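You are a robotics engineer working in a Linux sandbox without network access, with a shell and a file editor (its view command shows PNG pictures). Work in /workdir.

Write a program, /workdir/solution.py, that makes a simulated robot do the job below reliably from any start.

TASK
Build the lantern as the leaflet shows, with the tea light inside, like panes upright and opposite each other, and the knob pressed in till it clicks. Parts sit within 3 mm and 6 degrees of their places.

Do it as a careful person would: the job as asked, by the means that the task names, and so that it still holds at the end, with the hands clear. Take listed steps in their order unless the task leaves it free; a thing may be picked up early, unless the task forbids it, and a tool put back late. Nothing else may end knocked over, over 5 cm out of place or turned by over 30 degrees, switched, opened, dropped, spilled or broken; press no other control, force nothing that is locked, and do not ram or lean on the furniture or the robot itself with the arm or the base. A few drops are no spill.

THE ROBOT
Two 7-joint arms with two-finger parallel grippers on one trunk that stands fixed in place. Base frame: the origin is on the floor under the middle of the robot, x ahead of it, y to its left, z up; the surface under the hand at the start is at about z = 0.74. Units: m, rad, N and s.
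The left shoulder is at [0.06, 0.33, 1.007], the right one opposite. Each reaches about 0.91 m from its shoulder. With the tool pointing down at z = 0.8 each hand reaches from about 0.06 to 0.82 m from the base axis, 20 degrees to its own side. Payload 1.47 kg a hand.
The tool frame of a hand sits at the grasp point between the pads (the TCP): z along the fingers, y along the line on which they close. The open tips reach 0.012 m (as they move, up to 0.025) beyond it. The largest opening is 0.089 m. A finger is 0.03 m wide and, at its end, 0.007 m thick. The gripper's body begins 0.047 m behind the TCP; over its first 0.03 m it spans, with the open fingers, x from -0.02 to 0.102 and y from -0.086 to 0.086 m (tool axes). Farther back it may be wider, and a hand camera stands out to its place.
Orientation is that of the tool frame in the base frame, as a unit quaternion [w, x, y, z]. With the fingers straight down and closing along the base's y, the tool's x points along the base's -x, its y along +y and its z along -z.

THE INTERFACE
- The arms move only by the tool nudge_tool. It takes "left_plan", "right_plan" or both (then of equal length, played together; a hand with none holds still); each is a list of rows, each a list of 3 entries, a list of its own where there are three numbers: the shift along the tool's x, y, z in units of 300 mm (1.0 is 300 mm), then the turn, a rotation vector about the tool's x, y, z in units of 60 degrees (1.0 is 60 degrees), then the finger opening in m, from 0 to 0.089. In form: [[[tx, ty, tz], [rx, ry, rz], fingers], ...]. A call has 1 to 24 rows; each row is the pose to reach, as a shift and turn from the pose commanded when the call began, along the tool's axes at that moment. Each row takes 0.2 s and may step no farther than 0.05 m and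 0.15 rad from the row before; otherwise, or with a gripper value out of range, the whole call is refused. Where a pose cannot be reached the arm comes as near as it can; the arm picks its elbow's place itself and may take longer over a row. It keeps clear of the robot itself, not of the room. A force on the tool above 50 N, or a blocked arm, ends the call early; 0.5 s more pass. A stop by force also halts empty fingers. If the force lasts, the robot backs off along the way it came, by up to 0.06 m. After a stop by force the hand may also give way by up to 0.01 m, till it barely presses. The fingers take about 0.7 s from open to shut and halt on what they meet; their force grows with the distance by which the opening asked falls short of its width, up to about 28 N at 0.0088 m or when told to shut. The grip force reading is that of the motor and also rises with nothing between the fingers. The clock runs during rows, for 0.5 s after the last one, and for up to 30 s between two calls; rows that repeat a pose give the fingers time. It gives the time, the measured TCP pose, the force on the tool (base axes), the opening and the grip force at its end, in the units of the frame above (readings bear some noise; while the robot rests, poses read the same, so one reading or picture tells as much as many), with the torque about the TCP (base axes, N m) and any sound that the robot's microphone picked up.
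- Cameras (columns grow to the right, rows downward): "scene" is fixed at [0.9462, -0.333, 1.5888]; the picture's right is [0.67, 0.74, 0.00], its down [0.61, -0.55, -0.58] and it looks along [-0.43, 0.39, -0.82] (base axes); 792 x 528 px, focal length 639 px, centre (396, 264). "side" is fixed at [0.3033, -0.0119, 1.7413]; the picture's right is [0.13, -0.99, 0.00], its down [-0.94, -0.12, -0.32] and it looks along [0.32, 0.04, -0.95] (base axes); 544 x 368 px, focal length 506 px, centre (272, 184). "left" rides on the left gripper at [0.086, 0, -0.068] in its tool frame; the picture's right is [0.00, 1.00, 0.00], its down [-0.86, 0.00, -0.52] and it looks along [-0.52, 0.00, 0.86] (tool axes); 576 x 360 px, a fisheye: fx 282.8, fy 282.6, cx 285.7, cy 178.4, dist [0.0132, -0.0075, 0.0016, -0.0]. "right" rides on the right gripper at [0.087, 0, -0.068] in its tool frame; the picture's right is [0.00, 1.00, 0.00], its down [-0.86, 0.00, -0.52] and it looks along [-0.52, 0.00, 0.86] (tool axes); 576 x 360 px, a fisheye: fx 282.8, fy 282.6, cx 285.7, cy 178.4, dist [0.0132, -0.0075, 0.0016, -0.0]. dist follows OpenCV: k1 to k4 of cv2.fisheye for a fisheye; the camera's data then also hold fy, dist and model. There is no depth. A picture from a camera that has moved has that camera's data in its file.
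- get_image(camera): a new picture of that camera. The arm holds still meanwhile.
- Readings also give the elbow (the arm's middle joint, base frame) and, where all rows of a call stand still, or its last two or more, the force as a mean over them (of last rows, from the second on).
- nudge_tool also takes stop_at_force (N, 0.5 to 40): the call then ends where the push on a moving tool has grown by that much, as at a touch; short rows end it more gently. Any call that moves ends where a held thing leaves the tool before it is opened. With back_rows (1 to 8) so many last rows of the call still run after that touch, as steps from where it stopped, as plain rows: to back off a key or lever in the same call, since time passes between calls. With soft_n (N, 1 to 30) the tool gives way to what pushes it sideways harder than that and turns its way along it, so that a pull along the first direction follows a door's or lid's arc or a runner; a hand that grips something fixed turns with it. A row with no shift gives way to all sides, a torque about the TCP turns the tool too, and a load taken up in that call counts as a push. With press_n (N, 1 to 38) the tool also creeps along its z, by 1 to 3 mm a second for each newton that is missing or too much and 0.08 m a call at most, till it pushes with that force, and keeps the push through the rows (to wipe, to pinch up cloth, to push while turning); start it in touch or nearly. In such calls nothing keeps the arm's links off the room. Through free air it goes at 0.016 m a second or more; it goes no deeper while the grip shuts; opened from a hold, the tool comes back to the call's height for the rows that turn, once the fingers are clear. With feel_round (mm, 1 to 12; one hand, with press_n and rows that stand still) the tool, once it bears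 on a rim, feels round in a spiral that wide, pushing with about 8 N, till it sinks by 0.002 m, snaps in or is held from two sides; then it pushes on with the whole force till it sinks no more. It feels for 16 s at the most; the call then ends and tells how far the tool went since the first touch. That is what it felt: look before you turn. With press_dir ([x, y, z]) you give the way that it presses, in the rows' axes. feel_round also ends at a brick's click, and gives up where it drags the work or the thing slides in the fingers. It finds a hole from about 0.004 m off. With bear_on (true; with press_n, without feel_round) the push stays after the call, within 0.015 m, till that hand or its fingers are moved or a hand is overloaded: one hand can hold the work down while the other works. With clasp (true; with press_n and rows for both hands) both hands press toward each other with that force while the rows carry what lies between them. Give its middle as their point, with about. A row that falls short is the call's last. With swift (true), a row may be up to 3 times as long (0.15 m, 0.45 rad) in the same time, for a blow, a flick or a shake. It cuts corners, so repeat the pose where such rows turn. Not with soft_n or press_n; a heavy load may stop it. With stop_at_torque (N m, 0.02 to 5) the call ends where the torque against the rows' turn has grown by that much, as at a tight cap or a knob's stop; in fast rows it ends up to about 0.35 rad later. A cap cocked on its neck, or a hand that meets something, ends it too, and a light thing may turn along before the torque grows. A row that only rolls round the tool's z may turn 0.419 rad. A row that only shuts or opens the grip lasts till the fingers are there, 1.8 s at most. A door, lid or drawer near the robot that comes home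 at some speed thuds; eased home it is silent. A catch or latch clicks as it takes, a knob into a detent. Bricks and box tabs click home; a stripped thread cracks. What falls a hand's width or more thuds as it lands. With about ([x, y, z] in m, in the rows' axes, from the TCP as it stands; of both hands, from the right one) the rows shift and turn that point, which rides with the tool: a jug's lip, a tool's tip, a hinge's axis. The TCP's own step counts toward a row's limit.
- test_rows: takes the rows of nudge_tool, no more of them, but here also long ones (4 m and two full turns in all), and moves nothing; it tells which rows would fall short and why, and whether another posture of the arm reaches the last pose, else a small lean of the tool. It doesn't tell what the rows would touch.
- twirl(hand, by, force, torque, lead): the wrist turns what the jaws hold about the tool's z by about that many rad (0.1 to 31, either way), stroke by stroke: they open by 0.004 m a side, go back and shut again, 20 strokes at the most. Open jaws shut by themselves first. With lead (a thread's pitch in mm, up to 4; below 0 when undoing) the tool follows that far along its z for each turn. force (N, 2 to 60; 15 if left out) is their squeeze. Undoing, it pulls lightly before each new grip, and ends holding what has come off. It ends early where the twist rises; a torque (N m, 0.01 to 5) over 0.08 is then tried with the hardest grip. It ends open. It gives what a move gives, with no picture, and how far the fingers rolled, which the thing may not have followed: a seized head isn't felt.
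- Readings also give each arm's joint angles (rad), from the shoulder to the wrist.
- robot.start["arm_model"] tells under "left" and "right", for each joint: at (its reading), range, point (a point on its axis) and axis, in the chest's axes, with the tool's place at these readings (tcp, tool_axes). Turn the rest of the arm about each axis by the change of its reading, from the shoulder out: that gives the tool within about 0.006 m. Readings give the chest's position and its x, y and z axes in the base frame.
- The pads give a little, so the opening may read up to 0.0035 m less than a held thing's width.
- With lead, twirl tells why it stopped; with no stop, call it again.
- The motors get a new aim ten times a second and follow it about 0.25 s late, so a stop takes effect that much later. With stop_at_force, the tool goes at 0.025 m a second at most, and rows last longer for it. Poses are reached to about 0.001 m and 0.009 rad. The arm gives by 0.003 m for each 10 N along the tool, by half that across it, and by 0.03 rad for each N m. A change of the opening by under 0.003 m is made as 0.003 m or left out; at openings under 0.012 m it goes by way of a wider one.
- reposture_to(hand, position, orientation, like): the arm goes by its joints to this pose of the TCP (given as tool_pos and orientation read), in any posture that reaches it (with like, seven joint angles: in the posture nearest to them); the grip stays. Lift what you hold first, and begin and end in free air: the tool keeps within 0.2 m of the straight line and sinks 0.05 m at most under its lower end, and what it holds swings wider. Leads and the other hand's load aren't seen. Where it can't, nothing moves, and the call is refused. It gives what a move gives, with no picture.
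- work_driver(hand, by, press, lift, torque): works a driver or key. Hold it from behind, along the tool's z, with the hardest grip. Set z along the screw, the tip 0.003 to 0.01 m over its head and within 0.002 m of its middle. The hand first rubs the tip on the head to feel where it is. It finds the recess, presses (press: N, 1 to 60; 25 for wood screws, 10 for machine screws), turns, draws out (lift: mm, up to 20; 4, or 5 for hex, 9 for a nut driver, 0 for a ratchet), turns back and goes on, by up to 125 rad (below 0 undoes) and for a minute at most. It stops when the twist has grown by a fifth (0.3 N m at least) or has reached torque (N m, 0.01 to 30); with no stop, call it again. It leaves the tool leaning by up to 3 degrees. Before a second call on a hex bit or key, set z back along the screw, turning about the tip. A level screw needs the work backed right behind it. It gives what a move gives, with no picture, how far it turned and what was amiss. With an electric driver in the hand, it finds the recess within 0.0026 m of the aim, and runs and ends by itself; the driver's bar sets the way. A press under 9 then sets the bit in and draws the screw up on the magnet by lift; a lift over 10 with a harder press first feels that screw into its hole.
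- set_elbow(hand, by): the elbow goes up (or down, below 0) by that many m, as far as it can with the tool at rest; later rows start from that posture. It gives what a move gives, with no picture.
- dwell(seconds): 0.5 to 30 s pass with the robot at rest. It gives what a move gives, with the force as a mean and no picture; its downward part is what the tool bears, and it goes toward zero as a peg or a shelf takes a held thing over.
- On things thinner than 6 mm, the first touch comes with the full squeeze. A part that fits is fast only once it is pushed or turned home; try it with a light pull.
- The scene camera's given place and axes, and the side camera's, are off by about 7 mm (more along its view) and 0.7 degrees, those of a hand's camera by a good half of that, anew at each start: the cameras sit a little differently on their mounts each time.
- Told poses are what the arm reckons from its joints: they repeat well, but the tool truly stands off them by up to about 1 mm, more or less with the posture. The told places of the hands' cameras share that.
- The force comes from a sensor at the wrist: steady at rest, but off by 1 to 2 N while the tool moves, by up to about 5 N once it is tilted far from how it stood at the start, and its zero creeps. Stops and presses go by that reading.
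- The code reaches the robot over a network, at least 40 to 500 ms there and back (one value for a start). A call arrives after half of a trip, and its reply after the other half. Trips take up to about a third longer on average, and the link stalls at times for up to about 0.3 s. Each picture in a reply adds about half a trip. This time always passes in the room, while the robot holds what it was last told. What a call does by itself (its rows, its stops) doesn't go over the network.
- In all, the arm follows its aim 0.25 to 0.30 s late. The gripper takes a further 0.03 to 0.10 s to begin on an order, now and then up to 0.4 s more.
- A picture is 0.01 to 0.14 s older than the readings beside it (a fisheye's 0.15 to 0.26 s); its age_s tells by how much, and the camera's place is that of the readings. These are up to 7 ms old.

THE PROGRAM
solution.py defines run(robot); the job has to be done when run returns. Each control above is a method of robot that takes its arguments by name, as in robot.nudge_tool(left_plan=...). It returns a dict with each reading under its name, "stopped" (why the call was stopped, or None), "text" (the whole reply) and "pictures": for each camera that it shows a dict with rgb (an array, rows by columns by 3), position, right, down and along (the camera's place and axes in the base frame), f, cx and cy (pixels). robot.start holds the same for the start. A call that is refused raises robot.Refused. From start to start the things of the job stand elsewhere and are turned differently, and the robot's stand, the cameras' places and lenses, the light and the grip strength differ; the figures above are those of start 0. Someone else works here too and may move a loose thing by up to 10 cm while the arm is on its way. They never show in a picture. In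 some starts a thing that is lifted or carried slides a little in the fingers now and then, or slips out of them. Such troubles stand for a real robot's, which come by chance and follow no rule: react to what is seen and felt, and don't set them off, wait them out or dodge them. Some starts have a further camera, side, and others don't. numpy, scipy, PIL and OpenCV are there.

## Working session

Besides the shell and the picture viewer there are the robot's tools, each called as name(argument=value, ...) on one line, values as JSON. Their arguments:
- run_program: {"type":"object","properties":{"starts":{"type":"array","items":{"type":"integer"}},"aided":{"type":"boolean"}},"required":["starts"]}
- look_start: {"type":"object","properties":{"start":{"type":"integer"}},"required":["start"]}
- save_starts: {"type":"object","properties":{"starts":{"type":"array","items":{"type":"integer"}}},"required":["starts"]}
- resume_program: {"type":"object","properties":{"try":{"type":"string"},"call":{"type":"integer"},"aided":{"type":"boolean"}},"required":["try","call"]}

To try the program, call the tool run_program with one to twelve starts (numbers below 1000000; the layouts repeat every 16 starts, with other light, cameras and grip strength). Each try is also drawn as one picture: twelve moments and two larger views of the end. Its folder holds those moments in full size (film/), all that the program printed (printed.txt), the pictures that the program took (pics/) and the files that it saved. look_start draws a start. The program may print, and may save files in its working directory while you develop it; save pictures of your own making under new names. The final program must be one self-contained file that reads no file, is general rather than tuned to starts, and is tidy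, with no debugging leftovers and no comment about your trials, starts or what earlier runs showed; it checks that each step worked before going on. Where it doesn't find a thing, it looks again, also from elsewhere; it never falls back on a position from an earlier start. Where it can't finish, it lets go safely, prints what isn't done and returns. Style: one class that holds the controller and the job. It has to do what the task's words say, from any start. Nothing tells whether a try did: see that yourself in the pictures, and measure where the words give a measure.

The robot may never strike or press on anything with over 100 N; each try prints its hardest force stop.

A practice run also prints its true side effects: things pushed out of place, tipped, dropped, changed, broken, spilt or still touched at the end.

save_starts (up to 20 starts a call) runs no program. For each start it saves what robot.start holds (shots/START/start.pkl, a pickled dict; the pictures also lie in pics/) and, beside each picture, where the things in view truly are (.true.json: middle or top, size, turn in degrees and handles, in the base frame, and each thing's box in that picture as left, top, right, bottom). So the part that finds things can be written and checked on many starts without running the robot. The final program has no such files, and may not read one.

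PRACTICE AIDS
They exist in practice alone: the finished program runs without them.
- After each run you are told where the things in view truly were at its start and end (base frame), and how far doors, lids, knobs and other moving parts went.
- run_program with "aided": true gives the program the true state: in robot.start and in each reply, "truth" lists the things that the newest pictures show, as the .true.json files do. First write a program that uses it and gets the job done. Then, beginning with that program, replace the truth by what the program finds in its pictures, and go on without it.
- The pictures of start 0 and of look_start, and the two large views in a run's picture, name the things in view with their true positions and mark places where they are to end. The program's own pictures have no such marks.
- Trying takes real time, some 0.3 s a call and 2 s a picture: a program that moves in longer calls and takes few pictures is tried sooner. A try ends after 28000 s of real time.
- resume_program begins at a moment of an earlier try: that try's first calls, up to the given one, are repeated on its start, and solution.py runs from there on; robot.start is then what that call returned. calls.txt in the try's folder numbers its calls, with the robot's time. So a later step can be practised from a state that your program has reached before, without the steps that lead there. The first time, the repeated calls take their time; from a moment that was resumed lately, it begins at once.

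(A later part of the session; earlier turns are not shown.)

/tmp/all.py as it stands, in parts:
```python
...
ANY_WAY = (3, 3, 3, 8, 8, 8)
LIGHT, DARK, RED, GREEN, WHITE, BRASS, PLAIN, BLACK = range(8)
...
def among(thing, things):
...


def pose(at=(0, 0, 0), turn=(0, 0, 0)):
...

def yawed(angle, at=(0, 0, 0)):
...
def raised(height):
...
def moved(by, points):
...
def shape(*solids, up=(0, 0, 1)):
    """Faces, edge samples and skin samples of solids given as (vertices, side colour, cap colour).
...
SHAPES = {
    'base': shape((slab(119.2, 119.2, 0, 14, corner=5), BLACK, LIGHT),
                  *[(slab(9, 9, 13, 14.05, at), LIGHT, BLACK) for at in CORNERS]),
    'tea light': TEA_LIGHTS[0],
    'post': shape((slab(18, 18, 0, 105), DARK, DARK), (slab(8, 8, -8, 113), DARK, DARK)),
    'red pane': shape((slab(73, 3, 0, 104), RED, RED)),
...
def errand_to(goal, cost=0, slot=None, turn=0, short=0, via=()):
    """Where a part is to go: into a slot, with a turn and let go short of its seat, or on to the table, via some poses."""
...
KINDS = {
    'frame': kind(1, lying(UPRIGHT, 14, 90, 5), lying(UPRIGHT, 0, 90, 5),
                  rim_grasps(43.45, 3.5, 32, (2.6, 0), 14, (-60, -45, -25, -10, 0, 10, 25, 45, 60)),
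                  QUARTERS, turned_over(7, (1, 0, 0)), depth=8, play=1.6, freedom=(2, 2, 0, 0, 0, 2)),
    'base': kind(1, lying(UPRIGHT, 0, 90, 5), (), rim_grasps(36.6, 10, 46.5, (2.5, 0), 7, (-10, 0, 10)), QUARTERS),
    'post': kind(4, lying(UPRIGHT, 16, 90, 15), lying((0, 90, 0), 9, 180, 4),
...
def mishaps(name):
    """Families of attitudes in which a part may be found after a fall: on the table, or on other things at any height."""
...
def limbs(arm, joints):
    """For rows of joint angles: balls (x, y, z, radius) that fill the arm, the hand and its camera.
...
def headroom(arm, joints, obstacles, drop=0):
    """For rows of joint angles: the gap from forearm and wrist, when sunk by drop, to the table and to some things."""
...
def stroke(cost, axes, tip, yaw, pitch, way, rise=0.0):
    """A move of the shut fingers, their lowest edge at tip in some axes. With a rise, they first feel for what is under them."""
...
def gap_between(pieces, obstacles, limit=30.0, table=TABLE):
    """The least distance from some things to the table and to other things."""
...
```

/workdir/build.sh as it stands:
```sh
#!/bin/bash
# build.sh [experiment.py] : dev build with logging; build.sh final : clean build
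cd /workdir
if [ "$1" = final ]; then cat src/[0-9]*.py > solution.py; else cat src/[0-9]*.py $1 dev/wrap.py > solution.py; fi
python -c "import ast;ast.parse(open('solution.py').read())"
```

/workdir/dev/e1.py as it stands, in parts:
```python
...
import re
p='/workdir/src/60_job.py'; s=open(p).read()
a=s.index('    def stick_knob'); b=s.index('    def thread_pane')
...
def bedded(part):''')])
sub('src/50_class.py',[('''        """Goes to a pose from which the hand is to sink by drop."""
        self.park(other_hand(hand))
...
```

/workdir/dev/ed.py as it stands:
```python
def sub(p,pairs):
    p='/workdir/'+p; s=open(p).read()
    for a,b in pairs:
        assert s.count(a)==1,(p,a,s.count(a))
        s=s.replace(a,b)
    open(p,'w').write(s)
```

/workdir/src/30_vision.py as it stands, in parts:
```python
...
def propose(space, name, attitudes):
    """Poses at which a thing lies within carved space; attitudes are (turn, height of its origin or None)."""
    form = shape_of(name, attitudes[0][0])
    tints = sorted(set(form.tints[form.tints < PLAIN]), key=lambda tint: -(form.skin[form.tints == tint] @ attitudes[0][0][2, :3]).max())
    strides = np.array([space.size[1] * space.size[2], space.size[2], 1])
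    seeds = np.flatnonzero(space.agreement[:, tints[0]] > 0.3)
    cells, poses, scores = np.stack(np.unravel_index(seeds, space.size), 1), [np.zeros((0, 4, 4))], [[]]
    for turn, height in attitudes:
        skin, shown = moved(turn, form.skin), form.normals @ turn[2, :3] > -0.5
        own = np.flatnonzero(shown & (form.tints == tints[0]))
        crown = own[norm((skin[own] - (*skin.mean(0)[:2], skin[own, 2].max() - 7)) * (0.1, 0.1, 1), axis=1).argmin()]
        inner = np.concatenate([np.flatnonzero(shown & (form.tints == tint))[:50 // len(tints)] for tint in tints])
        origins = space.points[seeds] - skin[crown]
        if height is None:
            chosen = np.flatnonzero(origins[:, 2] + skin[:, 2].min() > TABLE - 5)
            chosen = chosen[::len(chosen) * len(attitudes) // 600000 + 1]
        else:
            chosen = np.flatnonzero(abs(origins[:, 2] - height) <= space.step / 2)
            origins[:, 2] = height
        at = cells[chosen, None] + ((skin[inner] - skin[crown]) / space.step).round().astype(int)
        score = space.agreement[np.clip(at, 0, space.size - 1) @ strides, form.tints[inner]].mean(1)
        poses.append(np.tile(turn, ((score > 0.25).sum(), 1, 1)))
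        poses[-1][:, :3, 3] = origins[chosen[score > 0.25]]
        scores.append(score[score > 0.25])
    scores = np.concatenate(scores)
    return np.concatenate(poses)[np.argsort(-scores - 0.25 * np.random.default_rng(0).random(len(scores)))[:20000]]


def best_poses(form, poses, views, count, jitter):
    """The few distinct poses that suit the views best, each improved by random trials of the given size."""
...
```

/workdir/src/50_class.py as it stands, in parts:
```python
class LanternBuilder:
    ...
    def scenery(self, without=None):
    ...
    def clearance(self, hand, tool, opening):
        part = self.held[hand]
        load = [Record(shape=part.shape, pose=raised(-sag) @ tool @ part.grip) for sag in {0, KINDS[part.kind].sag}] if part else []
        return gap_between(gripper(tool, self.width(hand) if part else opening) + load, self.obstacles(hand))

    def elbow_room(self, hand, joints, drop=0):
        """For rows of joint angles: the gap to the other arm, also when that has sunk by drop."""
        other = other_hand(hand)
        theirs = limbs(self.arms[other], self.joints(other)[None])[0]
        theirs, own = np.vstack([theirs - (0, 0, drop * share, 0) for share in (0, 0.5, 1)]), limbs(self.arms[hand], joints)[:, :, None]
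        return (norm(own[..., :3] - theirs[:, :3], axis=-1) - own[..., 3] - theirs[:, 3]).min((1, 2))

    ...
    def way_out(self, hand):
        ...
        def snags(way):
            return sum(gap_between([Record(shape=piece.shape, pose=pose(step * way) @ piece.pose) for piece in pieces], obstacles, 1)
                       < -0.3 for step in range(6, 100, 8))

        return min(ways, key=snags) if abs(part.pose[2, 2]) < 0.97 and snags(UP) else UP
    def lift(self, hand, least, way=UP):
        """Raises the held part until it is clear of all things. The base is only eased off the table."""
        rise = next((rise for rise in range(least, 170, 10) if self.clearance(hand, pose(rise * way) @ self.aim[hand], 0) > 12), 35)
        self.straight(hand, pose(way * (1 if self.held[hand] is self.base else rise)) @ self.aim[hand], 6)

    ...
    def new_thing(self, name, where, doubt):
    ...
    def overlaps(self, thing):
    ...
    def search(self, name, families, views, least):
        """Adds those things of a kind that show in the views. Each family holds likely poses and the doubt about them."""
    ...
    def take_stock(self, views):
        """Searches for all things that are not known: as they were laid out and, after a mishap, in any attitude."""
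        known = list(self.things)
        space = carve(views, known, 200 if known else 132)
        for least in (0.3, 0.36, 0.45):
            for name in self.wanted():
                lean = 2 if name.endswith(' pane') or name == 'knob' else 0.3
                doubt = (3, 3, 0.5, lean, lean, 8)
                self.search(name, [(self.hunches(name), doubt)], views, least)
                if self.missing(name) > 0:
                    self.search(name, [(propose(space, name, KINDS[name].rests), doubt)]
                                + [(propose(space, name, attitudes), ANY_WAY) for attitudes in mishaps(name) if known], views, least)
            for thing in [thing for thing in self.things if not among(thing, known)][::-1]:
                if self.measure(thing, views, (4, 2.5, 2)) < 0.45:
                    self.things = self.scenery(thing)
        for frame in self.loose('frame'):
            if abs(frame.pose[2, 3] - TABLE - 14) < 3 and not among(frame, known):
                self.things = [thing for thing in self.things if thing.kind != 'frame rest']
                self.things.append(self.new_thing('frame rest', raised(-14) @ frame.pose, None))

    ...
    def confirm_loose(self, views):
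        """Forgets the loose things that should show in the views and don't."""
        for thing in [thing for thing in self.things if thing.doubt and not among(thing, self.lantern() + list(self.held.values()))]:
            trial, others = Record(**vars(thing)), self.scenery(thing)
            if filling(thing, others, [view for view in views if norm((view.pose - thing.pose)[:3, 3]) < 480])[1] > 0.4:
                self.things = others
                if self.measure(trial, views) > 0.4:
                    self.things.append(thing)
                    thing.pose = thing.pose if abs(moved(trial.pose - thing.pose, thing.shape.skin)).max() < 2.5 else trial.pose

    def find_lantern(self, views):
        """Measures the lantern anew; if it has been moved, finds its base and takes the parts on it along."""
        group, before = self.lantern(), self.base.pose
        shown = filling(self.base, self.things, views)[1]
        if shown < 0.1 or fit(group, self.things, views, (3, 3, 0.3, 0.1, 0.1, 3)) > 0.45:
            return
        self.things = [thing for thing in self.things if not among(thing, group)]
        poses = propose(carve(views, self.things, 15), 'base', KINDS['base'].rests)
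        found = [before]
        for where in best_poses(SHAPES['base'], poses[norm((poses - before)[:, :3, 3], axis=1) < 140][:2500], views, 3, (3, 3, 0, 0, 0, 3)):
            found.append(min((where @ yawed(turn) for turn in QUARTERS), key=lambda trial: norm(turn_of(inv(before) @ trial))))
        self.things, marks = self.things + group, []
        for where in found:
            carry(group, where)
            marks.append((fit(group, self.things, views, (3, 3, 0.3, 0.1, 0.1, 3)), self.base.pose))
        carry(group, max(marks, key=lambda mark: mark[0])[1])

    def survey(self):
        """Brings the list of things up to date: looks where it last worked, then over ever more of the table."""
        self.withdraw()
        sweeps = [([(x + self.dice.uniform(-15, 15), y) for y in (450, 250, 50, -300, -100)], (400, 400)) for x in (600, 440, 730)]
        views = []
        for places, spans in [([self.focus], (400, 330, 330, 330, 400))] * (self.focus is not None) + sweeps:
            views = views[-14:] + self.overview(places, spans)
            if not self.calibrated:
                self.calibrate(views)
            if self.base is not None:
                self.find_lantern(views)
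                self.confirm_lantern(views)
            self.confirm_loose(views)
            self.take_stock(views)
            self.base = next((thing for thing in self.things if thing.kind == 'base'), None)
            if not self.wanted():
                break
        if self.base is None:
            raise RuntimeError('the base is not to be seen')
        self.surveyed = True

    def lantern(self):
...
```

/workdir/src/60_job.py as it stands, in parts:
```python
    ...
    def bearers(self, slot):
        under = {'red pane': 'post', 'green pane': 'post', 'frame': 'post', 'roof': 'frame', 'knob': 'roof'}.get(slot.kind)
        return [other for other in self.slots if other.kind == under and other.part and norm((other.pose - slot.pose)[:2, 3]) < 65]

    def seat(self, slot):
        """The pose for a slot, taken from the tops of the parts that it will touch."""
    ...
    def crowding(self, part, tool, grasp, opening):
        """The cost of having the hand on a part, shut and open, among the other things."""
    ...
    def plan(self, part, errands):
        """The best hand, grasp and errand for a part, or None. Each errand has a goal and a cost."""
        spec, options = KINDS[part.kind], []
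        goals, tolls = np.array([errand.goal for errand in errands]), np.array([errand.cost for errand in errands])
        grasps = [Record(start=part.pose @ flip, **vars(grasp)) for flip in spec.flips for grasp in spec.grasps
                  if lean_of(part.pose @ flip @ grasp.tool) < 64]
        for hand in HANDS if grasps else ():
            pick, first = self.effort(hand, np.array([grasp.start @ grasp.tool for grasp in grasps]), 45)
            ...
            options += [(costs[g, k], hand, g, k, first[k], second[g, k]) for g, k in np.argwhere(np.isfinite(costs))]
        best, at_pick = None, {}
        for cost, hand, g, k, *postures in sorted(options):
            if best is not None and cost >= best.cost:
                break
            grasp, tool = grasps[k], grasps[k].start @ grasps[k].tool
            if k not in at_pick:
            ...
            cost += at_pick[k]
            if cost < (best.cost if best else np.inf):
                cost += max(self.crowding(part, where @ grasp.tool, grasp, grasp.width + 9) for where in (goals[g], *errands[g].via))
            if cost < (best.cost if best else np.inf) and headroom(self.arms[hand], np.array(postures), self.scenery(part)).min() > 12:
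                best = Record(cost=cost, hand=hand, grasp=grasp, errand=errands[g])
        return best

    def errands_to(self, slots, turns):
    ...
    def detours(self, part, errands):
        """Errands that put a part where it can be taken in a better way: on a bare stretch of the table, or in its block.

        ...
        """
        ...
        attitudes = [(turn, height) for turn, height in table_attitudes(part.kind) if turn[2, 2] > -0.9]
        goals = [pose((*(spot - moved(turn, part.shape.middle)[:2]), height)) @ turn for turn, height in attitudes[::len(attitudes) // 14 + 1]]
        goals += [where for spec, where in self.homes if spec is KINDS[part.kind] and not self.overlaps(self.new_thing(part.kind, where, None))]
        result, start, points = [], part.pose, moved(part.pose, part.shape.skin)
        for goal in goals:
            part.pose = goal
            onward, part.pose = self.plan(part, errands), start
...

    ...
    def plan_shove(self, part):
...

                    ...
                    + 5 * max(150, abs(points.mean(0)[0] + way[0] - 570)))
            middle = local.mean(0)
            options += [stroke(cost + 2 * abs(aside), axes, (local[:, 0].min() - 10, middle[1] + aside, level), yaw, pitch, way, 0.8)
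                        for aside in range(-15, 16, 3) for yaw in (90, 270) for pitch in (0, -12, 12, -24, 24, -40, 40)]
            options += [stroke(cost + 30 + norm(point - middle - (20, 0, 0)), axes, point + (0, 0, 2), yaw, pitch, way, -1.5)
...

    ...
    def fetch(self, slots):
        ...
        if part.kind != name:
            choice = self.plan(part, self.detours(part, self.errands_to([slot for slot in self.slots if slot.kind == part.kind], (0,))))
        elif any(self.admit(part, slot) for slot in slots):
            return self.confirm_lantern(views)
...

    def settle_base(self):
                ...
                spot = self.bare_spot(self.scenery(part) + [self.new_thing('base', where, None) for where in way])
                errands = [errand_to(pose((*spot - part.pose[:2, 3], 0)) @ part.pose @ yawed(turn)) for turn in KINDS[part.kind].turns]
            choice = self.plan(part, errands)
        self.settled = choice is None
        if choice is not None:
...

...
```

```bash
cd /workdir/dev; cat > e2.py <<'E'
from ed import sub
sub('src/30_vision.py',[
("""    tints = sorted(set(form.tints[form.tints < PLAIN]), key=lambda tint: -(form.skin[form.tints == tint] @ attitudes[0][0][2, :3]).max())
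""","""    heights = form.skin @ attitudes[0][0][2, :3]
    tints = sorted(set(form.tints[form.tints < PLAIN]), key=lambda tint: -heights[form.tints == tint].max())
""")])
sub('src/50_class.py',[
("""        load = [Record(shape=part.shape, pose=raised(-sag) @ tool @ part.grip) for sag in {0, KINDS[part.kind].sag}] if part else []
""","""        sags = {0, KINDS[part.kind].sag} if part else ()
        load = [Record(shape=part.shape, pose=raised(-sag) @ tool @ part.grip) for sag in sags]
"""),
("""        theirs, own = np.vstack([theirs - (0, 0, drop * share, 0) for share in (0, 0.5, 1)]), limbs(self.arms[hand], joints)[:, :, None]
""","""        theirs = np.vstack([theirs - (0, 0, drop * share, 0) for share in (0, 0.5, 1)])
        own = limbs(self.arms[hand], joints)[:, :, None]
"""),
("""            return sum(gap_between([Record(shape=piece.shape, pose=pose(step * way) @ piece.pose) for piece in pieces], obstacles, 1)
                       < -0.3 for step in range(6, 100, 8))
""","""            stages = [[Record(shape=piece.shape, pose=pose(step * way) @ piece.pose) for piece in pieces]
                      for step in range(6, 100, 8)]
            return sum(gap_between(stage, obstacles, 1) < -0.3 for stage in stages)
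"""),
("""        rise = next((rise for rise in range(least, 170, 10) if self.clearance(hand, pose(rise * way) @ self.aim[hand], 0) > 12), 35)
""","""        rises = (rise for rise in range(least, 170, 10) if self.clearance(hand, pose(rise * way) @ self.aim[hand], 0) > 12)
        rise = next(rises, 35)
"""),
("""                    self.search(name, [(propose(space, name, KINDS[name].rests), doubt)]
                                + [(propose(space, name, attitudes), ANY_WAY) for attitudes in mishaps(name) if known], views, least)
""","""                    fallen = [(propose(space, name, attitudes), ANY_WAY) for attitudes in mishaps(name) if known]
                    self.search(name, [(propose(space, name, KINDS[name].rests), doubt)] + fallen, views, least)
"""),
("""        for thing in [thing for thing in self.things if thing.doubt and not among(thing, self.lantern() + list(self.held.values()))]:
""","""        in_use = self.lantern() + list(self.held.values())
        for thing in [thing for thing in self.things if thing.doubt and not among(thing, in_use)]:
"""),
("""                    thing.pose = thing.pose if abs(moved(trial.pose - thing.pose, thing.shape.skin)).max() < 2.5 else trial.pose
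""","""                    if abs(moved(trial.pose - thing.pose, thing.shape.skin)).max() >= 2.5:
                        thing.pose = trial.pose
"""),
("""        found = [before]
        for where in best_poses(SHAPES['base'], poses[norm((poses - before)[:, :3, 3], axis=1) < 140][:2500], views, 3, (3, 3, 0, 0, 0, 3)):
""","""        poses, found = poses[norm((poses - before)[:, :3, 3], axis=1) < 140], [before]
        for where in best_poses(SHAPES['base'], poses[:2500], views, 3, (3, 3, 0, 0, 0, 3)):
"""),
("""        sweeps = [([(x + self.dice.uniform(-15, 15), y) for y in (450, 250, 50, -300, -100)], (400, 400)) for x in (600, 440, 730)]
""","""        sweeps = [([(x + self.dice.uniform(-15, 15), y) for y in (450, 250, 50, -300, -100)], (400, 400))
                  for x in (600, 440, 730)]
"""),
])
sub('src/60_job.py',[
("""        return [other for other in self.slots if other.kind == under and other.part and norm((other.pose - slot.pose)[:2, 3]) < 65]
""","""        return [other for other in self.slots
                if other.kind == under and other.part and norm((other.pose - slot.pose)[:2, 3]) < 65]
"""),
("""            if cost < (best.cost if best else np.inf):
                cost += max(self.crowding(part, where @ grasp.tool, grasp, grasp.width + 9) for where in (goals[g], *errands[g].via))
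            if cost < (best.cost if best else np.inf) and headroom(self.arms[hand], np.array(postures), self.scenery(part)).min() > 12:
                best = Record(cost=cost, hand=hand, grasp=grasp, errand=errands[g])
""","""            if cost < least:
                cost += max(self.crowding(part, where @ grasp.tool, grasp, grasp.width + 9)
                            for where in (goals[g], *errands[g].via))
            if cost < least and headroom(self.arms[hand], np.array(postures), self.scenery(part)).min() > 12:
                best, least = Record(cost=cost, hand=hand, grasp=grasp, errand=errands[g]), cost
"""),
("""        best, at_pick = None, {}
""","""        best, least, at_pick = None, np.inf, {}
"""),
("""            if best is not None and cost >= best.cost:
""","""            if cost >= least:
"""),
("""        goals = [pose((*(spot - moved(turn, part.shape.middle)[:2]), height)) @ turn for turn, height in attitudes[::len(attitudes) // 14 + 1]]
        goals += [where for spec, where in self.homes if spec is KINDS[part.kind] and not self.overlaps(self.new_thing(part.kind, where, None))]
""","""        goals = [pose((*(spot - moved(turn, part.shape.middle)[:2]), height)) @ turn
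                 for turn, height in attitudes[::len(attitudes) // 14 + 1]]
        goals += [where for spec, where in self.homes
                  if spec is KINDS[part.kind] and not self.overlaps(self.new_thing(part.kind, where, None))]
"""),
("""            options += [stroke(cost + 2 * abs(aside), axes, (local[:, 0].min() - 10, middle[1] + aside, level), yaw, pitch, way, 0.8)
""","""            options += [stroke(cost + 2 * abs(aside), axes, (behind, middle[1] + aside, level), yaw, pitch, way, 0.8)
"""),
("""            middle = local.mean(0)
""","""            middle, behind = local.mean(0), local[:, 0].min() - 10
"""),
("""            choice = self.plan(part, self.detours(part, self.errands_to([slot for slot in self.slots if slot.kind == part.kind], (0,))))
""","""            errands = self.errands_to([slot for slot in self.slots if slot.kind == part.kind], (0,))
            choice = self.plan(part, self.detours(part, errands))
"""),
("""                errands = [errand_to(pose((*spot - part.pose[:2, 3], 0)) @ part.pose @ yawed(turn)) for turn in KINDS[part.kind].turns]
""","""                errands = [errand_to(pose((*spot - part.pose[:2, 3], 0)) @ part.pose @ yawed(turn))
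                           for turn in KINDS[part.kind].turns]
"""),
])
E
python e2.py; cd ..; awk 'length>130{print FILENAME":"FNR": "$0}' src/*.py; cd dev; cat t7.py | head -30
```

```text
from replay import *
for s in map(int,sys.argv[1:]):
    st=pickle.load(open(f'/workdir/shots/{s}/start.pkl','rb')); b=LanternBuilder(Fake(st))
    b.things=truth_of(s)
    for t in b.things: t.doubt=None
    b.base=[t for t in b.things if t.kind=='base'][0]
    out=f'{s}: base {b.base.pose[:2,3].round()}'
    b.examine=lambda p:[]
    def take(part,c,views):
        global out
        out+=f' [{part.kind} -> {c.errand.goal[:2,3].round()} {turn_of(inv(part.pose)@c.errand.goal)[2]:.0f} {c.hand[0]}{c.cost:.0f}]'; part.pose=c.errand.goal
    b.take=take; t0=time.time()
    for _ in range(5):
        if not b.settled: b.settle_base()
    out+=f' {time.time()-t0:.0f}s'
    for sl in b.slots:
        name=sl.kind
        if not b.loose(name): out+=f' {name}:unseen'; part=b.new_thing(name,None,None); c=None
        else:
            part=min(b.loose(name),key=lambda thing:min(b.stretch(h,thing.pose[:3,3]) for h in HANDS)); c=1
        goals=b.errands_to(b.open_slots(),KINDS[name].turns)
        if c:
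            c=b.plan(part,goals)
            out+=f' {name[:2]}:'+(f'{c.hand[0]}{c.cost:.0f}/{lean_of(c.grasp.start@c.grasp.tool):.0f}/{c.grasp.width:.0f}' if c else 'NONE')
        x=(c.errand if c else goals[0]).slot; x.part=part; part.pose=b.base.pose@x.pose
    print(out,f'{time.time()-t0:.0f}s',flush=True)
```

```bash
cd /workdir/dev; OMP_NUM_THREADS=1 python t7.py 10 & OMP_NUM_THREADS=1 python t7.py 14; wait; OMP_NUM_THREADS=1 python t13.py | tail -4 | cut -c1-100; cd ..; ./build.sh; df -h /workdir | tail -1
```

```text
14: base [678.   6.] [base -> [527. -36.] -0 l1] 1s te:l0/0/38 po:l1/0/18 po:l1/0/18 po:l2/0/18 po:l2/0/18 re:r24/0/3 re:r24/0/3 gr:r23/0/3 gr:r23/0/3 fr:l1/0/32 ro:r1/0/26 kn:l55/1/18 12s
10: base [701. -18.] [roof -> [ 430. -255.] -0 l1] [base -> [467. -48.] 28 r2] 2s te:l0/0/38 po:l1/0/18 po:l1/0/18 po:l2/0/18 po:l2/0/18 re:r22/0/3 re:r23/0/3 gr:r24/0/3 gr:r24/0/3 fr:l1/0/32 ro:r1/0/26 kn:l56/1/18 13s
('right', namespace(cost=3732.0, tool=array([[  0.94,  -0.33,  -0.  , 416.39],
       [ -0.33,  -0.94,   0.  , 127.95],
       [ -0.  ,   0.  ,  -1.  , 785.26],
       [  0.  ,   0.  ,   0.  ,   1.  ]]), way=array([13.31, 37.72,  0.  ]), rise=0.8)) 23.113898038
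/dev/vda        252G   15G   67G  18% /
```

run_program(starts=[106,107,108,109,110,111,97,98,99,103,112,120], aided=true)

```text
start 106: the program ran to its end; ended at 1382 s after 514 calls; force stops 0; side effects: none; picture: runs/034_start106/film.png
truly, at the start (base frame, m): lantern base middle [0.701, -0.018, 0.747], turned 11.0 degrees; grooved post middle [0.686, 0.357, 0.808], turned 85.0 degrees; grooved post middle [0.681, 0.306, 0.808], turned 175.0 degrees; grooved post middle [0.677, 0.254, 0.808], turned 85.0 degrees; grooved post middle [0.672, 0.202, 0.808], turned 175.0 degrees; battery tea light middle [0.521, 0.084, 0.76], turned -157.0 degrees; red star pane middle [0.584, -0.146, 0.797], turned 21.0 degrees; green tree pane middle [0.62, -0.239, 0.797], turned 21.0 degrees; red star pane middle [0.602, -0.193, 0.797], turned 21.0 degrees; green tree pane middle [0.638, -0.286, 0.797], turned 21.0 degrees; top frame middle [0.523, 0.309, 0.757], turned -101.0 degrees; lantern roof middle [0.557, -0.013, 0.76], turned -53.0 degrees; brass knob middle [0.565, 0.173, 0.747], turned 116.0 degrees; pane block middle [0.611, -0.215, 0.751], turned -69.0 degrees; frame rest middle [0.523, 0.309, 0.747], turned -101.0 degrees; post block middle [0.677, 0.254, 0.748], turned -95.0 degrees
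truly, at the end (base frame, m): lantern base middle [0.468, -0.049, 0.747], turned 39.0 degrees; grooved post middle [0.408, -0.043, 0.806], turned -51.0 degrees; grooved post middle [0.474, 0.01, 0.806], turned -140.0 degrees; grooved post middle [0.462, -0.109, 0.806], turned 39.0 degrees; grooved post middle [0.527, -0.055, 0.807], turned 129.0 degrees; battery tea light middle [0.468, -0.05, 0.765], turned -175.0 degrees; red star pane middle [0.495, -0.082, 0.806], turned 39.0 degrees; green tree pane middle [0.501, -0.023, 0.806], turned 129.0 degrees; red star pane middle [0.441, -0.016, 0.806], turned 39.0 degrees; green tree pane middle [0.435, -0.076, 0.806], turned 129.0 degrees; top frame middle [0.468, -0.049, 0.863], turned -141.0 degrees; lantern roof middle [0.468, -0.048, 0.88], turned -51.0 degrees; brass knob middle [0.468, -0.048, 0.909], turned 55.0 degrees; frame rest middle [0.523, 0.308, 0.747], turned -101.0 degrees
Setback: the tea light slipped out of the fingers.
The lantern is built.
real 1536 cpu 134

start 107: the program ran to its end; ended at 1099 s after 416 calls; force stops 0; side effects: none; picture: runs/034_start107/film.png
truly, at the start (base frame, m): lantern base middle [0.498, 0.058, 0.747], turned 139.0 degrees; grooved post middle [0.622, 0.408, 0.808], turned 113.0 degrees; grooved post middle [0.643, 0.36, 0.808], turned -157.0 degrees; grooved post middle [0.663, 0.312, 0.808], turned 113.0 degrees; grooved post middle [0.683, 0.264, 0.808], turned -157.0 degrees; battery tea light middle [0.519, -0.075, 0.76], turned 166.0 degrees; red star pane middle [0.641, -0.109, 0.797], turned 21.0 degrees; green tree pane middle [0.676, -0.203, 0.797], turned 21.0 degrees; red star pane middle [0.659, -0.156, 0.797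], turned 21.0 degrees; green tree pane middle [0.694, -0.25, 0.797], turned 21.0 degrees; top frame middle [0.491, 0.263, 0.757], turned -96.0 degrees; lantern roof middle [0.504, -0.163, 0.76], turned 76.0 degrees; brass knob middle [0.681, 0.003, 0.747], turned 102.0 degrees; frame rest middle [0.491, 0.263, 0.747], turned -96.0 degrees; pane block middle [0.667, -0.178, 0.751], turned -69.0 degrees; post block middle [0.663, 0.312, 0.748], turned -67.0 degrees
truly, at the end (base frame, m): lantern base middle [0.499, 0.058, 0.747], turned 139.0 degrees; grooved post middle [0.439, 0.054, 0.806], turned -40.0 degrees; grooved post middle [0.495, 0.117, 0.806], turned -132.0 degrees; grooved post middle [0.502, -0.001, 0.806], turned 49.0 degrees; grooved post middle [0.558, 0.062, 0.806], turned 139.0 degrees; battery tea light middle [0.498, 0.058, 0.765], turned -160.0 degrees; red star pane middle [0.531, 0.031, 0.806], turned 48.0 degrees; green tree pane middle [0.526, 0.089, 0.806], turned 139.0 degrees; red star pane middle [0.467, 0.086, 0.806], turned 49.0 degrees; green tree pane middle [0.471, 0.027, 0.806], turned 139.0 degrees; top frame middle [0.499, 0.058, 0.862], turned -131.0 degrees; lantern roof middle [0.498, 0.058, 0.88], turned 138.0 degrees; brass knob middle [0.498, 0.058, 0.909], turned 138.0 degrees; frame rest middle [0.491, 0.263, 0.747], turned -96.0 degrees
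The lantern is built.
real 1346 cpu 115

start 108: the program ran to its end; ended at 1101 s after 462 calls; force stops 1, the hardest at 50 N; side effects: none; picture: runs/034_start108/film.png
truly, at the start (base frame, m): lantern base middle [0.461, -0.065, 0.747], turned -97.0 degrees; grooved post middle [0.669, 0.334, 0.808], turned 86.0 degrees; grooved post middle [0.665, 0.282, 0.808], turned 176.0 degrees; grooved post middle [0.662, 0.23, 0.808], turned 86.0 degrees; grooved post middle [0.658, 0.178, 0.808], turned 176.0 degrees; battery tea light middle [0.67, -0.015, 0.76], turned -7.0 degrees; red star pane middle [0.6, -0.089, 0.797], turned 0.0 degrees; green tree pane middle [0.6, -0.189, 0.797], turned 0.0 degrees; red star pane middle [0.6, -0.139, 0.797], turned 0.0 degrees; green tree pane middle [0.6, -0.239, 0.797], turned 0.0 degrees; top frame middle [0.453, 0.259, 0.757], turned -111.0 degrees; lantern roof middle [0.433, -0.261, 0.76], turned 157.0 degrees; brass knob middle [0.545, 0.084, 0.747], turned -8.0 degrees; frame rest middle [0.453, 0.259, 0.747], turned -111.0 degrees; post block middle [0.662, 0.23, 0.748], turned -94.0 degrees; pane block middle [0.6, -0.162, 0.751], turned -90.0 degrees
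truly, at the end (base frame, m): lantern base middle [0.462, -0.065, 0.747], turned -97.0 degrees; grooved post middle [0.415, -0.102, 0.807], turned -7.0 degrees; grooved post middle [0.425, -0.018, 0.806], turned -97.0 degrees; grooved post middle [0.499, -0.112, 0.806], turned 82.0 degrees; grooved post middle [0.509, -0.028, 0.807], turned 173.0 degrees; battery tea light middle [0.462, -0.065, 0.765], turned 53.0 degrees; red star pane middle [0.42, -0.06, 0.806], turned 84.0 degrees; green tree pane middle [0.457, -0.107, 0.806], turned -7.0 degrees; red star pane middle [0.504, -0.07, 0.806], turned 83.0 degrees; green tree pane middle [0.467, -0.023, 0.806], turned -7.0 degrees; top frame middle [0.462, -0.065, 0.863], turned 173.0 degrees; lantern roof middle [0.462, -0.065, 0.88], turned 173.0 degrees; brass knob middle [0.462, -0.065, 0.909], turned -36.0 degrees; frame rest middle [0.453, 0.259, 0.747], turned -111.0 degrees
The lantern is built.
real 1344 cpu 122

start 109: the program did not end by itself; ended at 103 s after 46 calls; force stops 0; side effects: none; picture: runs/034_start109/film.png
truly, at the start (base frame, m): lantern base middle [0.522, 0.043, 0.747], turned -131.0 degrees; grooved post middle [0.673, 0.32, 0.808], turned 89.0 degrees; grooved post middle [0.672, 0.268, 0.808], turned 179.0 degrees; grooved post middle [0.671, 0.216, 0.808], turned 89.0 degrees; grooved post middle [0.67, 0.164, 0.808], turned 179.0 degrees; battery tea light middle [0.408, -0.125, 0.76], turned -2.0 degrees; red star pane middle [0.637, -0.263, 0.797], turned 11.0 degrees; green tree pane middle [0.655, -0.361, 0.797], turned 11.0 degrees; red star pane middle [0.646, -0.312, 0.797], turned 11.0 degrees; green tree pane middle [0.665,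 -0.41, 0.797], turned 11.0 degrees; top frame middle [0.464, 0.25, 0.757], turned -112.0 degrees; lantern roof middle [0.552, -0.107, 0.76], turned 152.0 degrees; brass knob middle [0.577, 0.354, 0.747], turned -168.0 degrees; pane block middle [0.65, -0.335, 0.751], turned -79.0 degrees; frame rest middle [0.464, 0.25, 0.747], turned -112.0 degrees
truly, at the end (base frame, m): lantern base middle [0.522, 0.043, 0.747], turned -131.0 degrees; grooved post middle [0.673, 0.32, 0.808], turned 89.0 degrees; grooved post middle [0.672, 0.268, 0.808], turned 179.0 degrees; grooved post middle [0.671, 0.216, 0.808], turned 89.0 degrees; grooved post middle [0.67, 0.164, 0.808], turned 179.0 degrees; battery tea light middle [0.408, -0.125, 0.76], turned -2.0 degrees; red star pane middle [0.637, -0.263, 0.797], turned 11.0 degrees; green tree pane middle [0.655, -0.361, 0.797], turned 11.0 degrees; red star pane middle [0.646, -0.312, 0.797], turned 11.0 degrees; green tree pane middle [0.665, -0.41, 0.797], turned 11.0 degrees; top frame middle [0.464, 0.25, 0.757], turned -112.0 degrees; lantern roof middle [0.552, -0.107, 0.76], turned 152.0 degrees; brass knob middle [0.577, 0.354, 0.747], turned -168.0 degrees; leaflet middle [0.857, -0.06, 0.873], turned -95.0 degrees; post block middle [0.671, 0.216, 0.748], turned -91.0 degrees; frame rest middle [0.464, 0.25, 0.747], turned -112.0 degrees

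start 110: the program did not end by itself; ended at 133 s after 47 calls; force stops 0; side effects: none; picture: runs/034_start110/film.png
truly, at the start (base frame, m): lantern base middle [0.678, 0.006, 0.747], turned -32.0 degrees; grooved post middle [0.633, 0.339, 0.808], turned 88.0 degrees; grooved post middle [0.631, 0.287, 0.808], turned 178.0 degrees; grooved post middle [0.628, 0.235, 0.808], turned 88.0 degrees; grooved post middle [0.626, 0.183, 0.808], turned 178.0 degrees; battery tea light middle [0.534, 0.109, 0.76], turned -34.0 degrees; red star pane middle [0.702, -0.223, 0.797], turned 2.0 degrees; green tree pane middle [0.706, -0.323, 0.797], turned 2.0 degrees; red star pane middle [0.704, -0.273, 0.797], turned 2.0 degrees; green tree pane middle [0.708, -0.373, 0.797], turned 2.0 degrees; top frame middle [0.482, 0.258, 0.757], turned -54.0 degrees; lantern roof middle [0.548, -0.236, 0.76], turned -56.0 degrees; brass knob middle [0.721, 0.278, 0.747], turned 81.0 degrees
truly, at the end (base frame, m): lantern base middle [0.678, 0.006, 0.747], turned -32.0 degrees; grooved post middle [0.633, 0.339, 0.808], turned 88.0 degrees; grooved post middle [0.631, 0.287, 0.808], turned 178.0 degrees; grooved post middle [0.628, 0.235, 0.808], turned 88.0 degrees; grooved post middle [0.626, 0.183, 0.808], turned 178.0 degrees; battery tea light middle [0.534, 0.109, 0.76], turned -34.0 degrees; red star pane middle [0.702, -0.223, 0.797], turned 2.0 degrees; green tree pane middle [0.706, -0.323, 0.797], turned 2.0 degrees; red star pane middle [0.704, -0.273, 0.797], turned 2.0 degrees; green tree pane middle [0.708, -0.373, 0.797], turned 2.0 degrees; top frame middle [0.482, 0.258, 0.757], turned -54.0 degrees; lantern roof middle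 [0.548, -0.236, 0.76], turned -56.0 degrees; brass knob middle [0.721, 0.278, 0.747], turned 81.0 degrees; post block middle [0.628, 0.235, 0.748], turned -92.0 degrees; leaflet middle [0.905, -0.06, 0.873], turned -93.0 degrees; pane block middle [0.705, -0.296, 0.751], turned -88.0 degrees

start 111: the program ran to its end; ended at 3549 s after 1115 calls; force stops 0; side effects: none; picture: runs/034_start111/film.png
truly, at the start (base frame, m): lantern base middle [0.549, 0.171, 0.747], turned 88.0 degrees; grooved post middle [0.749, 0.432, 0.808], turned 86.0 degrees; grooved post middle [0.745, 0.381, 0.808], turned 176.0 degrees; grooved post middle [0.742, 0.329, 0.808], turned 86.0 degrees; grooved post middle [0.738, 0.277, 0.808], turned 176.0 degrees; battery tea light middle [0.526, -0.091, 0.76], turned 161.0 degrees; red star pane middle [0.706, 0.054, 0.797], turned -4.0 degrees; green tree pane middle [0.699, -0.046, 0.797], turned -4.0 degrees; red star pane middle [0.702, 0.004, 0.797], turned -4.0 degrees; green tree pane middle [0.695, -0.096, 0.797], turned -4.0 degrees; top frame middle [0.534, 0.356, 0.757], turned -93.0 degrees; lantern roof middle [0.66, -0.215, 0.76], turned 20.0 degrees; brass knob middle [0.639, 0.346, 0.747], turned 125.0 degrees; pane block middle [0.701, -0.019, 0.751], turned -94.0 degrees; frame rest middle [0.534, 0.356, 0.747], turned -93.0 degrees
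truly, at the end (base frame, m): lantern base middle [0.479, 0.096, 0.747], turned 88.0 degrees; grooved post middle [0.436, 0.056, 0.806], turned -2.0 degrees; grooved post middle [0.439, 0.14, 0.806], turned -92.0 degrees; grooved post middle [0.52, 0.052, 0.806], turned 87.0 degrees; grooved post middle [0.523, 0.136, 0.806], turned 180.0 degrees; red star pane middle [0.478, 0.055, 0.806], turned -2.0 degrees; green tree pane middle [0.438, 0.098, 0.806], turned 87.0 degrees; red star pane middle [0.481, 0.138, 0.806], turned -2.0 degrees; green tree pane middle [0.522, 0.094, 0.806], turned 88.0 degrees; top frame middle [-0.02, 0.214, 0.049], turned -179.0 degrees; lantern roof middle [0.66, -0.215, 0.76], turned 20.0 degrees; brass knob middle [0.639, 0.346, 0.747], turned 125.0 degrees; frame rest middle [0.534, 0.356, 0.747], turned -93.0 degrees
Setback: the frame slipped out of the fingers.
Setback: no frame is to be seen.
Setback: no frame is to be seen.
Setback: no frame is to be seen.
Setback: no frame is to be seen.
Setback: no frame is to be seen.
Setback: no frame is to be seen.
Setback: no frame is to be seen.
Setback: no frame is to be seen.
Setback: no frame is to be seen.
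Not done: frame, roof, knob, click of the knob.
real 5047 cpu 1659

start 97: the program ran to its end; ended at 1027 s after 473 calls; force stops 0; side effects: none; picture: runs/034_start97/film.png
truly, at the start (base frame, m): lantern base middle [0.512, 0.087, 0.747], turned -13.0 degrees; grooved post middle [0.678, 0.413, 0.808], turned 85.0 degrees; grooved post middle [0.674, 0.361, 0.808], turned 175.0 degrees; grooved post middle [0.669, 0.309, 0.808], turned 85.0 degrees; grooved post middle [0.665, 0.257, 0.808], turned 175.0 degrees; battery tea light middle [0.446, 0.27, 0.76], turned 112.0 degrees; red star pane middle [0.707, 0.072, 0.797], turned 1.0 degrees; green tree pane middle [0.709, -0.028, 0.797], turned 1.0 degrees; red star pane middle [0.708, 0.022, 0.797], turned 1.0 degrees; green tree pane middle [0.71, -0.078, 0.797], turned 1.0 degrees; top frame middle [0.47, 0.463, 0.757], turned -86.0 degrees; lantern roof middle [0.619, -0.177, 0.76], turned -176.0 degrees; brass knob middle [0.605, 0.238, 0.747], turned -53.0 degrees; frame rest middle [0.47, 0.463, 0.747], turned -86.0 degrees; post block middle [0.669, 0.309, 0.748], turned -95.0 degrees; pane block middle [0.709, -0.002, 0.751], turned -89.0 degrees
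truly, at the end (base frame, m): lantern base middle [0.514, 0.087, 0.747], turned -13.0 degrees; grooved post middle [0.463, 0.056, 0.806], turned -14.0 degrees; grooved post middle [0.482, 0.138, 0.807], turned -105.0 degrees; grooved post middle [0.545, 0.036, 0.807], turned 77.0 degrees; grooved post middle [0.564, 0.118, 0.806], turned 167.0 degrees; battery tea light middle [0.514, 0.087, 0.765], turned 110.0 degrees; red star pane middle [0.554, 0.077, 0.806], turned 77.0 degrees; green tree pane middle [0.523, 0.128, 0.806], turned -13.0 degrees; red star pane middle [0.473, 0.097, 0.806], turned 77.0 degrees; green tree pane middle [0.504, 0.046, 0.806], turned -13.0 degrees; top frame middle [0.514, 0.087, 0.863], turned -104.0 degrees; lantern roof middle [0.513, 0.087, 0.88], turned -104.0 degrees; brass knob middle [0.513, 0.087, 0.909], turned -125.0 degrees; frame rest middle [0.47, 0.463, 0.747], turned -86.0 degrees
The lantern is built.
real 1337 cpu 117

start 98: the program ran to its end; ended at 1074 s after 476 calls; force stops 0; side effects: none; picture: runs/034_start98/film.png
truly, at the start (base frame, m): lantern base middle [0.623, 0.004, 0.747], turned 92.0 degrees; grooved post middle [0.667, 0.377, 0.808], turned 76.0 degrees; grooved post middle [0.654, 0.327, 0.808], turned 166.0 degrees; grooved post middle [0.641, 0.277, 0.808], turned 76.0 degrees; grooved post middle [0.629, 0.226, 0.808], turned 166.0 degrees; battery tea light middle [0.472, 0.459, 0.76], turned -10.0 degrees; red star pane middle [0.555, -0.145, 0.797], turned 22.0 degrees; green tree pane middle [0.592, -0.238, 0.797], turned 22.0 degrees; red star pane middle [0.574, -0.191, 0.797], turned 22.0 degrees; green tree pane middle [0.61, -0.284, 0.797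], turned 22.0 degrees; top frame middle [0.446, 0.289, 0.757], turned -96.0 degrees; lantern roof middle [0.422, -0.139, 0.76], turned -7.0 degrees; brass knob middle [0.546, 0.21, 0.747], turned -161.0 degrees; frame rest middle [0.446, 0.289, 0.747], turned -96.0 degrees; pane block middle [0.582, -0.213, 0.751], turned -68.0 degrees; post block middle [0.641, 0.277, 0.748], turned -104.0 degrees
truly, at the end (base frame, m): lantern base middle [0.623, 0.005, 0.747], turned 91.0 degrees; grooved post middle [0.666, -0.037, 0.806], turned 91.0 degrees; grooved post middle [0.58, 0.046, 0.806], turned -88.0 degrees; grooved post middle [0.582, -0.038, 0.807], turned -1.0 degrees; grooved post middle [0.665, 0.048, 0.807], turned -178.0 degrees; battery tea light middle [0.624, 0.004, 0.765], turned -113.0 degrees; red star pane middle [0.624, -0.037, 0.806], turned 1.0 degrees; green tree pane middle [0.582, 0.004, 0.806], turned 91.0 degrees; red star pane middle [0.622, 0.047, 0.806], turned 1.0 degrees; green tree pane middle [0.666, 0.005, 0.806], turned 91.0 degrees; top frame middle [0.624, 0.005, 0.863], turned -89.0 degrees; lantern roof middle [0.623, 0.006, 0.88], turned 1.0 degrees; brass knob middle [0.623, 0.006, 0.909], turned -149.0 degrees; frame rest middle [0.446, 0.289, 0.747], turned -96.0 degrees
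The lantern is built.
real 1354 cpu 135

start 99: the program ran to its end; ended at 2160 s after 883 calls; force stops 1, the hardest at 50 N; side effects: none; picture: runs/034_start99/film.png
truly, at the start (base frame, m): lantern base middle [0.479, -0.047, 0.747], turned -71.0 degrees; grooved post middle [0.629, 0.498, 0.808], turned 120.0 degrees; grooved post middle [0.655, 0.453, 0.808], turned -150.0 degrees; grooved post middle [0.681, 0.408, 0.808], turned 120.0 degrees; grooved post middle [0.707, 0.363, 0.808], turned -150.0 degrees; battery tea light middle [0.588, 0.169, 0.76], turned -65.0 degrees; red star pane middle [0.702, 0.006, 0.797], turned -22.0 degrees; green tree pane middle [0.664, -0.086, 0.797], turned -22.0 degrees; red star pane middle [0.683, -0.04, 0.797], turned -22.0 degrees; green tree pane middle [0.645, -0.132, 0.797], turned -22.0 degrees; top frame middle [0.461, 0.453, 0.757], turned -111.0 degrees; lantern roof middle [0.46, 0.137, 0.76], turned 45.0 degrees; brass knob middle [0.53, 0.283, 0.747], turned 160.0 degrees; frame rest middle [0.461, 0.453, 0.747], turned -111.0 degrees; post block middle [0.681, 0.408, 0.748], turned -60.0 degrees; pane block middle [0.674, -0.062, 0.751], turned -112.0 degrees
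truly, at the end (base frame, m): lantern base middle [0.48, -0.047, 0.747], turned -71.0 degrees; grooved post middle [0.427, -0.021, 0.806], turned -71.0 degrees; grooved post middle [0.454, -0.101, 0.806], turned 19.0 degrees; grooved post middle [0.534, -0.074, 0.806], turned -163.0 degrees; grooved post middle [0.507, 0.006, 0.806], turned -159.0 degrees; battery tea light middle [0.48, -0.047, 0.765], turned -71.0 degrees; red star pane middle [0.494, -0.087, 0.806], turned 19.0 degrees; green tree pane middle [0.44, -0.061, 0.806], turned -71.0 degrees; red star pane middle [0.467, -0.008, 0.806], turned 19.0 degrees; green tree pane middle [0.52, -0.034, 0.806], turned -71.0 degrees; top frame middle [0.481, -0.048, 0.862], turned -161.0 degrees; lantern roof middle [0.481, -0.047, 0.88], turned 19.0 degrees; brass knob middle [0.481, -0.047, 0.909], turned 63.0 degrees; frame rest middle [0.461, 0.453, 0.747], turned -111.0 degrees
Setback: the post slipped out of the fingers.
Setback: the post could not be grasped as it lay.
Setback: the frame slipped out of the fingers.
Setback: the green pane is not where it was seen.
Setback: the green pane does not go in.
The lantern is built.
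real 2466 cpu 287

start 103: the program ran to its end; ended at 911 s after 434 calls; force stops 0; side effects: none; picture: runs/034_start103/film.png
truly, at the start (base frame, m): lantern base middle [0.554, -0.028, 0.747], turned 117.0 degrees; grooved post middle [0.703, 0.276, 0.808], turned 96.0 degrees; grooved post middle [0.709, 0.225, 0.808], turned -174.0 degrees; grooved post middle [0.715, 0.173, 0.808], turned 96.0 degrees; grooved post middle [0.72, 0.121, 0.808], turned -174.0 degrees; battery tea light middle [0.412, -0.043, 0.76], turned 23.0 degrees; red star pane middle [0.662, -0.262, 0.797], turned -4.0 degrees; green tree pane middle [0.655, -0.362, 0.797], turned -4.0 degrees; red star pane middle [0.658, -0.312, 0.797], turned -4.0 degrees; green tree pane middle [0.651, -0.412, 0.797], turned -4.0 degrees; top frame middle [0.536, 0.203, 0.757], turned -102.0 degrees; lantern roof middle [0.527, -0.224, 0.76], turned 85.0 degrees; brass knob middle [0.575, 0.338, 0.747], turned 169.0 degrees; frame rest middle [0.536, 0.203, 0.747], turned -102.0 degrees; post block middle [0.715, 0.173, 0.748], turned -84.0 degrees; pane block middle [0.657, -0.336, 0.751], turned -94.0 degrees
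truly, at the end (base frame, m): lantern base middle [0.554, -0.029, 0.747], turned 117.0 degrees; grooved post middle [0.498, -0.011, 0.807], turned -64.0 degrees; grooved post middle [0.536, -0.086, 0.806], turned 28.0 degrees; grooved post middle [0.611, -0.047, 0.807], turned 117.0 degrees; grooved post middle [0.573, 0.028, 0.806], turned -151.0 degrees; battery tea light middle [0.555, -0.029, 0.765], turned 7.0 degrees; red star pane middle [0.574, -0.066, 0.806], turned 27.0 degrees; green tree pane middle [0.517, -0.049, 0.806], turned 117.0 degrees; red star pane middle [0.535, 0.008, 0.806], turned 27.0 degrees; green tree pane middle [0.592, -0.01, 0.806], turned 118.0 degrees; top frame middle [0.554, -0.029, 0.863], turned -152.0 degrees; lantern roof middle [0.554, -0.029, 0.88], turned 117.0 degrees; brass knob middle [0.554, -0.029, 0.909], turned -138.0 degrees
The lantern is built.
real 1167 cpu 115

start 112: the program ran to its end; ended at 1713 s after 616 calls; force stops 0; side effects: lantern pane is still touched; picture: runs/034_start112/film.png
truly, at the start (base frame, m): lantern base middle [0.594, 0.035, 0.747], turned 102.0 degrees; grooved post middle [0.716, 0.367, 0.808], turned 87.0 degrees; grooved post middle [0.714, 0.315, 0.808], turned 177.0 degrees; grooved post middle [0.711, 0.263, 0.808], turned 87.0 degrees; grooved post middle [0.709, 0.211, 0.808], turned 177.0 degrees; battery tea light middle [0.479, 0.021, 0.76], turned -19.0 degrees; red star pane middle [0.639, -0.095, 0.797], turned 17.0 degrees; green tree pane middle [0.67, -0.191, 0.797], turned 17.0 degrees; red star pane middle [0.654, -0.143, 0.797], turned 17.0 degrees; green tree pane middle [0.685, -0.238, 0.797], turned 17.0 degrees; top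 frame middle [0.503, 0.368, 0.757], turned -52.0 degrees; lantern roof middle [0.436, -0.101, 0.76], turned 102.0 degrees; brass knob middle [0.751, 0.442, 0.747], turned 65.0 degrees; pane block middle [0.662, -0.166, 0.751], turned -73.0 degrees; frame rest middle [0.503, 0.368, 0.747], turned -52.0 degrees; post block middle [0.711, 0.263, 0.748], turned -93.0 degrees
truly, at the end (base frame, m): lantern base middle [0.587, 0.042, 0.747], turned 95.0 degrees; grooved post middle [0.549, -0.004, 0.806], turned 5.0 degrees; grooved post middle [0.528, 0.143, 0.756], turned 99.0 degrees; grooved post middle [0.632, 0.004, 0.806], turned 95.0 degrees; grooved post middle [0.62, 0.155, 0.756], turned -175.0 degrees; battery tea light middle [0.587, 0.042, 0.765], turned -5.0 degrees; red star pane middle [0.368, 0.536, 1.034], turned 60.0 degrees; green tree pane middle [0.49, 0.053, 0.75], turned 88.0 degrees; red star pane middle [0.578, 0.149, 0.752], turned 7.0 degrees; green tree pane middle [0.629, 0.049, 0.806], turned 96.0 degrees; top frame middle [0.503, 0.368, 0.757], turned -52.0 degrees; lantern roof middle [0.436, -0.101, 0.76], turned 102.0 degrees; brass knob middle [0.751, 0.442, 0.747], turned 65.0 degrees; frame rest middle [0.503, 0.368, 0.747], turned -52.0 degrees
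Setback: the lantern is not where it was seen.
Setback: a post does not stand upright.
Setback: a post does not stand upright.
Setback: a post does not stand upright.
Setback: a post does not stand upright.
Setback: a post does not stand upright.
Setback: the left hand has no clear way.
Setback: the left hand has no clear way.
Setback: the left hand has no clear way.
Setback: the left hand has no clear way.
Setback: the left hand has no clear way.
Setback: the left hand has no clear way.
Setback: the left hand has no clear way.
Setback: the left hand has no clear way.
Setback: the left hand has no clear way.
Setback: the left hand has no clear way.
While standing back: the left hand has no clear way.
Not done: post, post, post, post, red pane, red pane, green pane, green pane, frame, roof, knob, click of the knob.
real 2022 cpu 271

start 120: the program ran to its end; ended at 1286 s after 607 calls; force stops 0; side effects: none; picture: runs/034_start120/film.png
truly, at the start (base frame, m): lantern base middle [0.562, 0.026, 0.747], turned 98.0 degrees; grooved post middle [0.625, 0.353, 0.808], turned 121.0 degrees; grooved post middle [0.652, 0.308, 0.808], turned -149.0 degrees; grooved post middle [0.678, 0.263, 0.808], turned 121.0 degrees; grooved post middle [0.705, 0.218, 0.808], turned -149.0 degrees; battery tea light middle [0.46, -0.102, 0.76], turned 7.0 degrees; red star pane middle [0.654, -0.166, 0.797], turned -8.0 degrees; green tree pane middle [0.641, -0.265, 0.797], turned -8.0 degrees; red star pane middle [0.647, -0.216, 0.797], turned -8.0 degrees; green tree pane middle [0.634, -0.315, 0.797], turned -8.0 degrees; top frame middle [0.495, 0.298, 0.757], turned -84.0 degrees; lantern roof middle [0.484, -0.259, 0.76], turned 139.0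 degrees; brass knob middle [0.695, 0.115, 0.747], turned -172.0 degrees; frame rest middle [0.495, 0.298, 0.747], turned -84.0 degrees; post block middle [0.678, 0.263, 0.748], turned -59.0 degrees
truly, at the end (base frame, m): lantern base middle [0.562, 0.026, 0.747], turned 98.0 degrees; grooved post middle [0.527, -0.022, 0.807], turned 8.0 degrees; grooved post middle [0.515, 0.062, 0.806], turned -80.0 degrees; grooved post middle [0.61, -0.009, 0.806], turned 98.0 degrees; grooved post middle [0.599, 0.074, 0.807], turned -172.0 degrees; battery tea light middle [0.563, 0.027, 0.765], turned 8.0 degrees; red star pane middle [0.568, -0.015, 0.806], turned 8.0 degrees; green tree pane middle [0.521, 0.02, 0.806], turned 98.0 degrees; red star pane middle [0.556, 0.068, 0.806], turned 8.0 degrees; green tree pane middle [0.604, 0.032, 0.806], turned 98.0 degrees; top frame middle [0.563, 0.026, 0.863], turned -82.0 degrees; lantern roof middle [0.563, 0.026, 0.88], turned -172.0 degrees; brass knob middle [0.563, 0.026, 0.909], turned -89.0 degrees; frame rest middle [0.495, 0.298, 0.747], turned -84.0 degrees
The lantern is built.
real 1628 cpu 171
```

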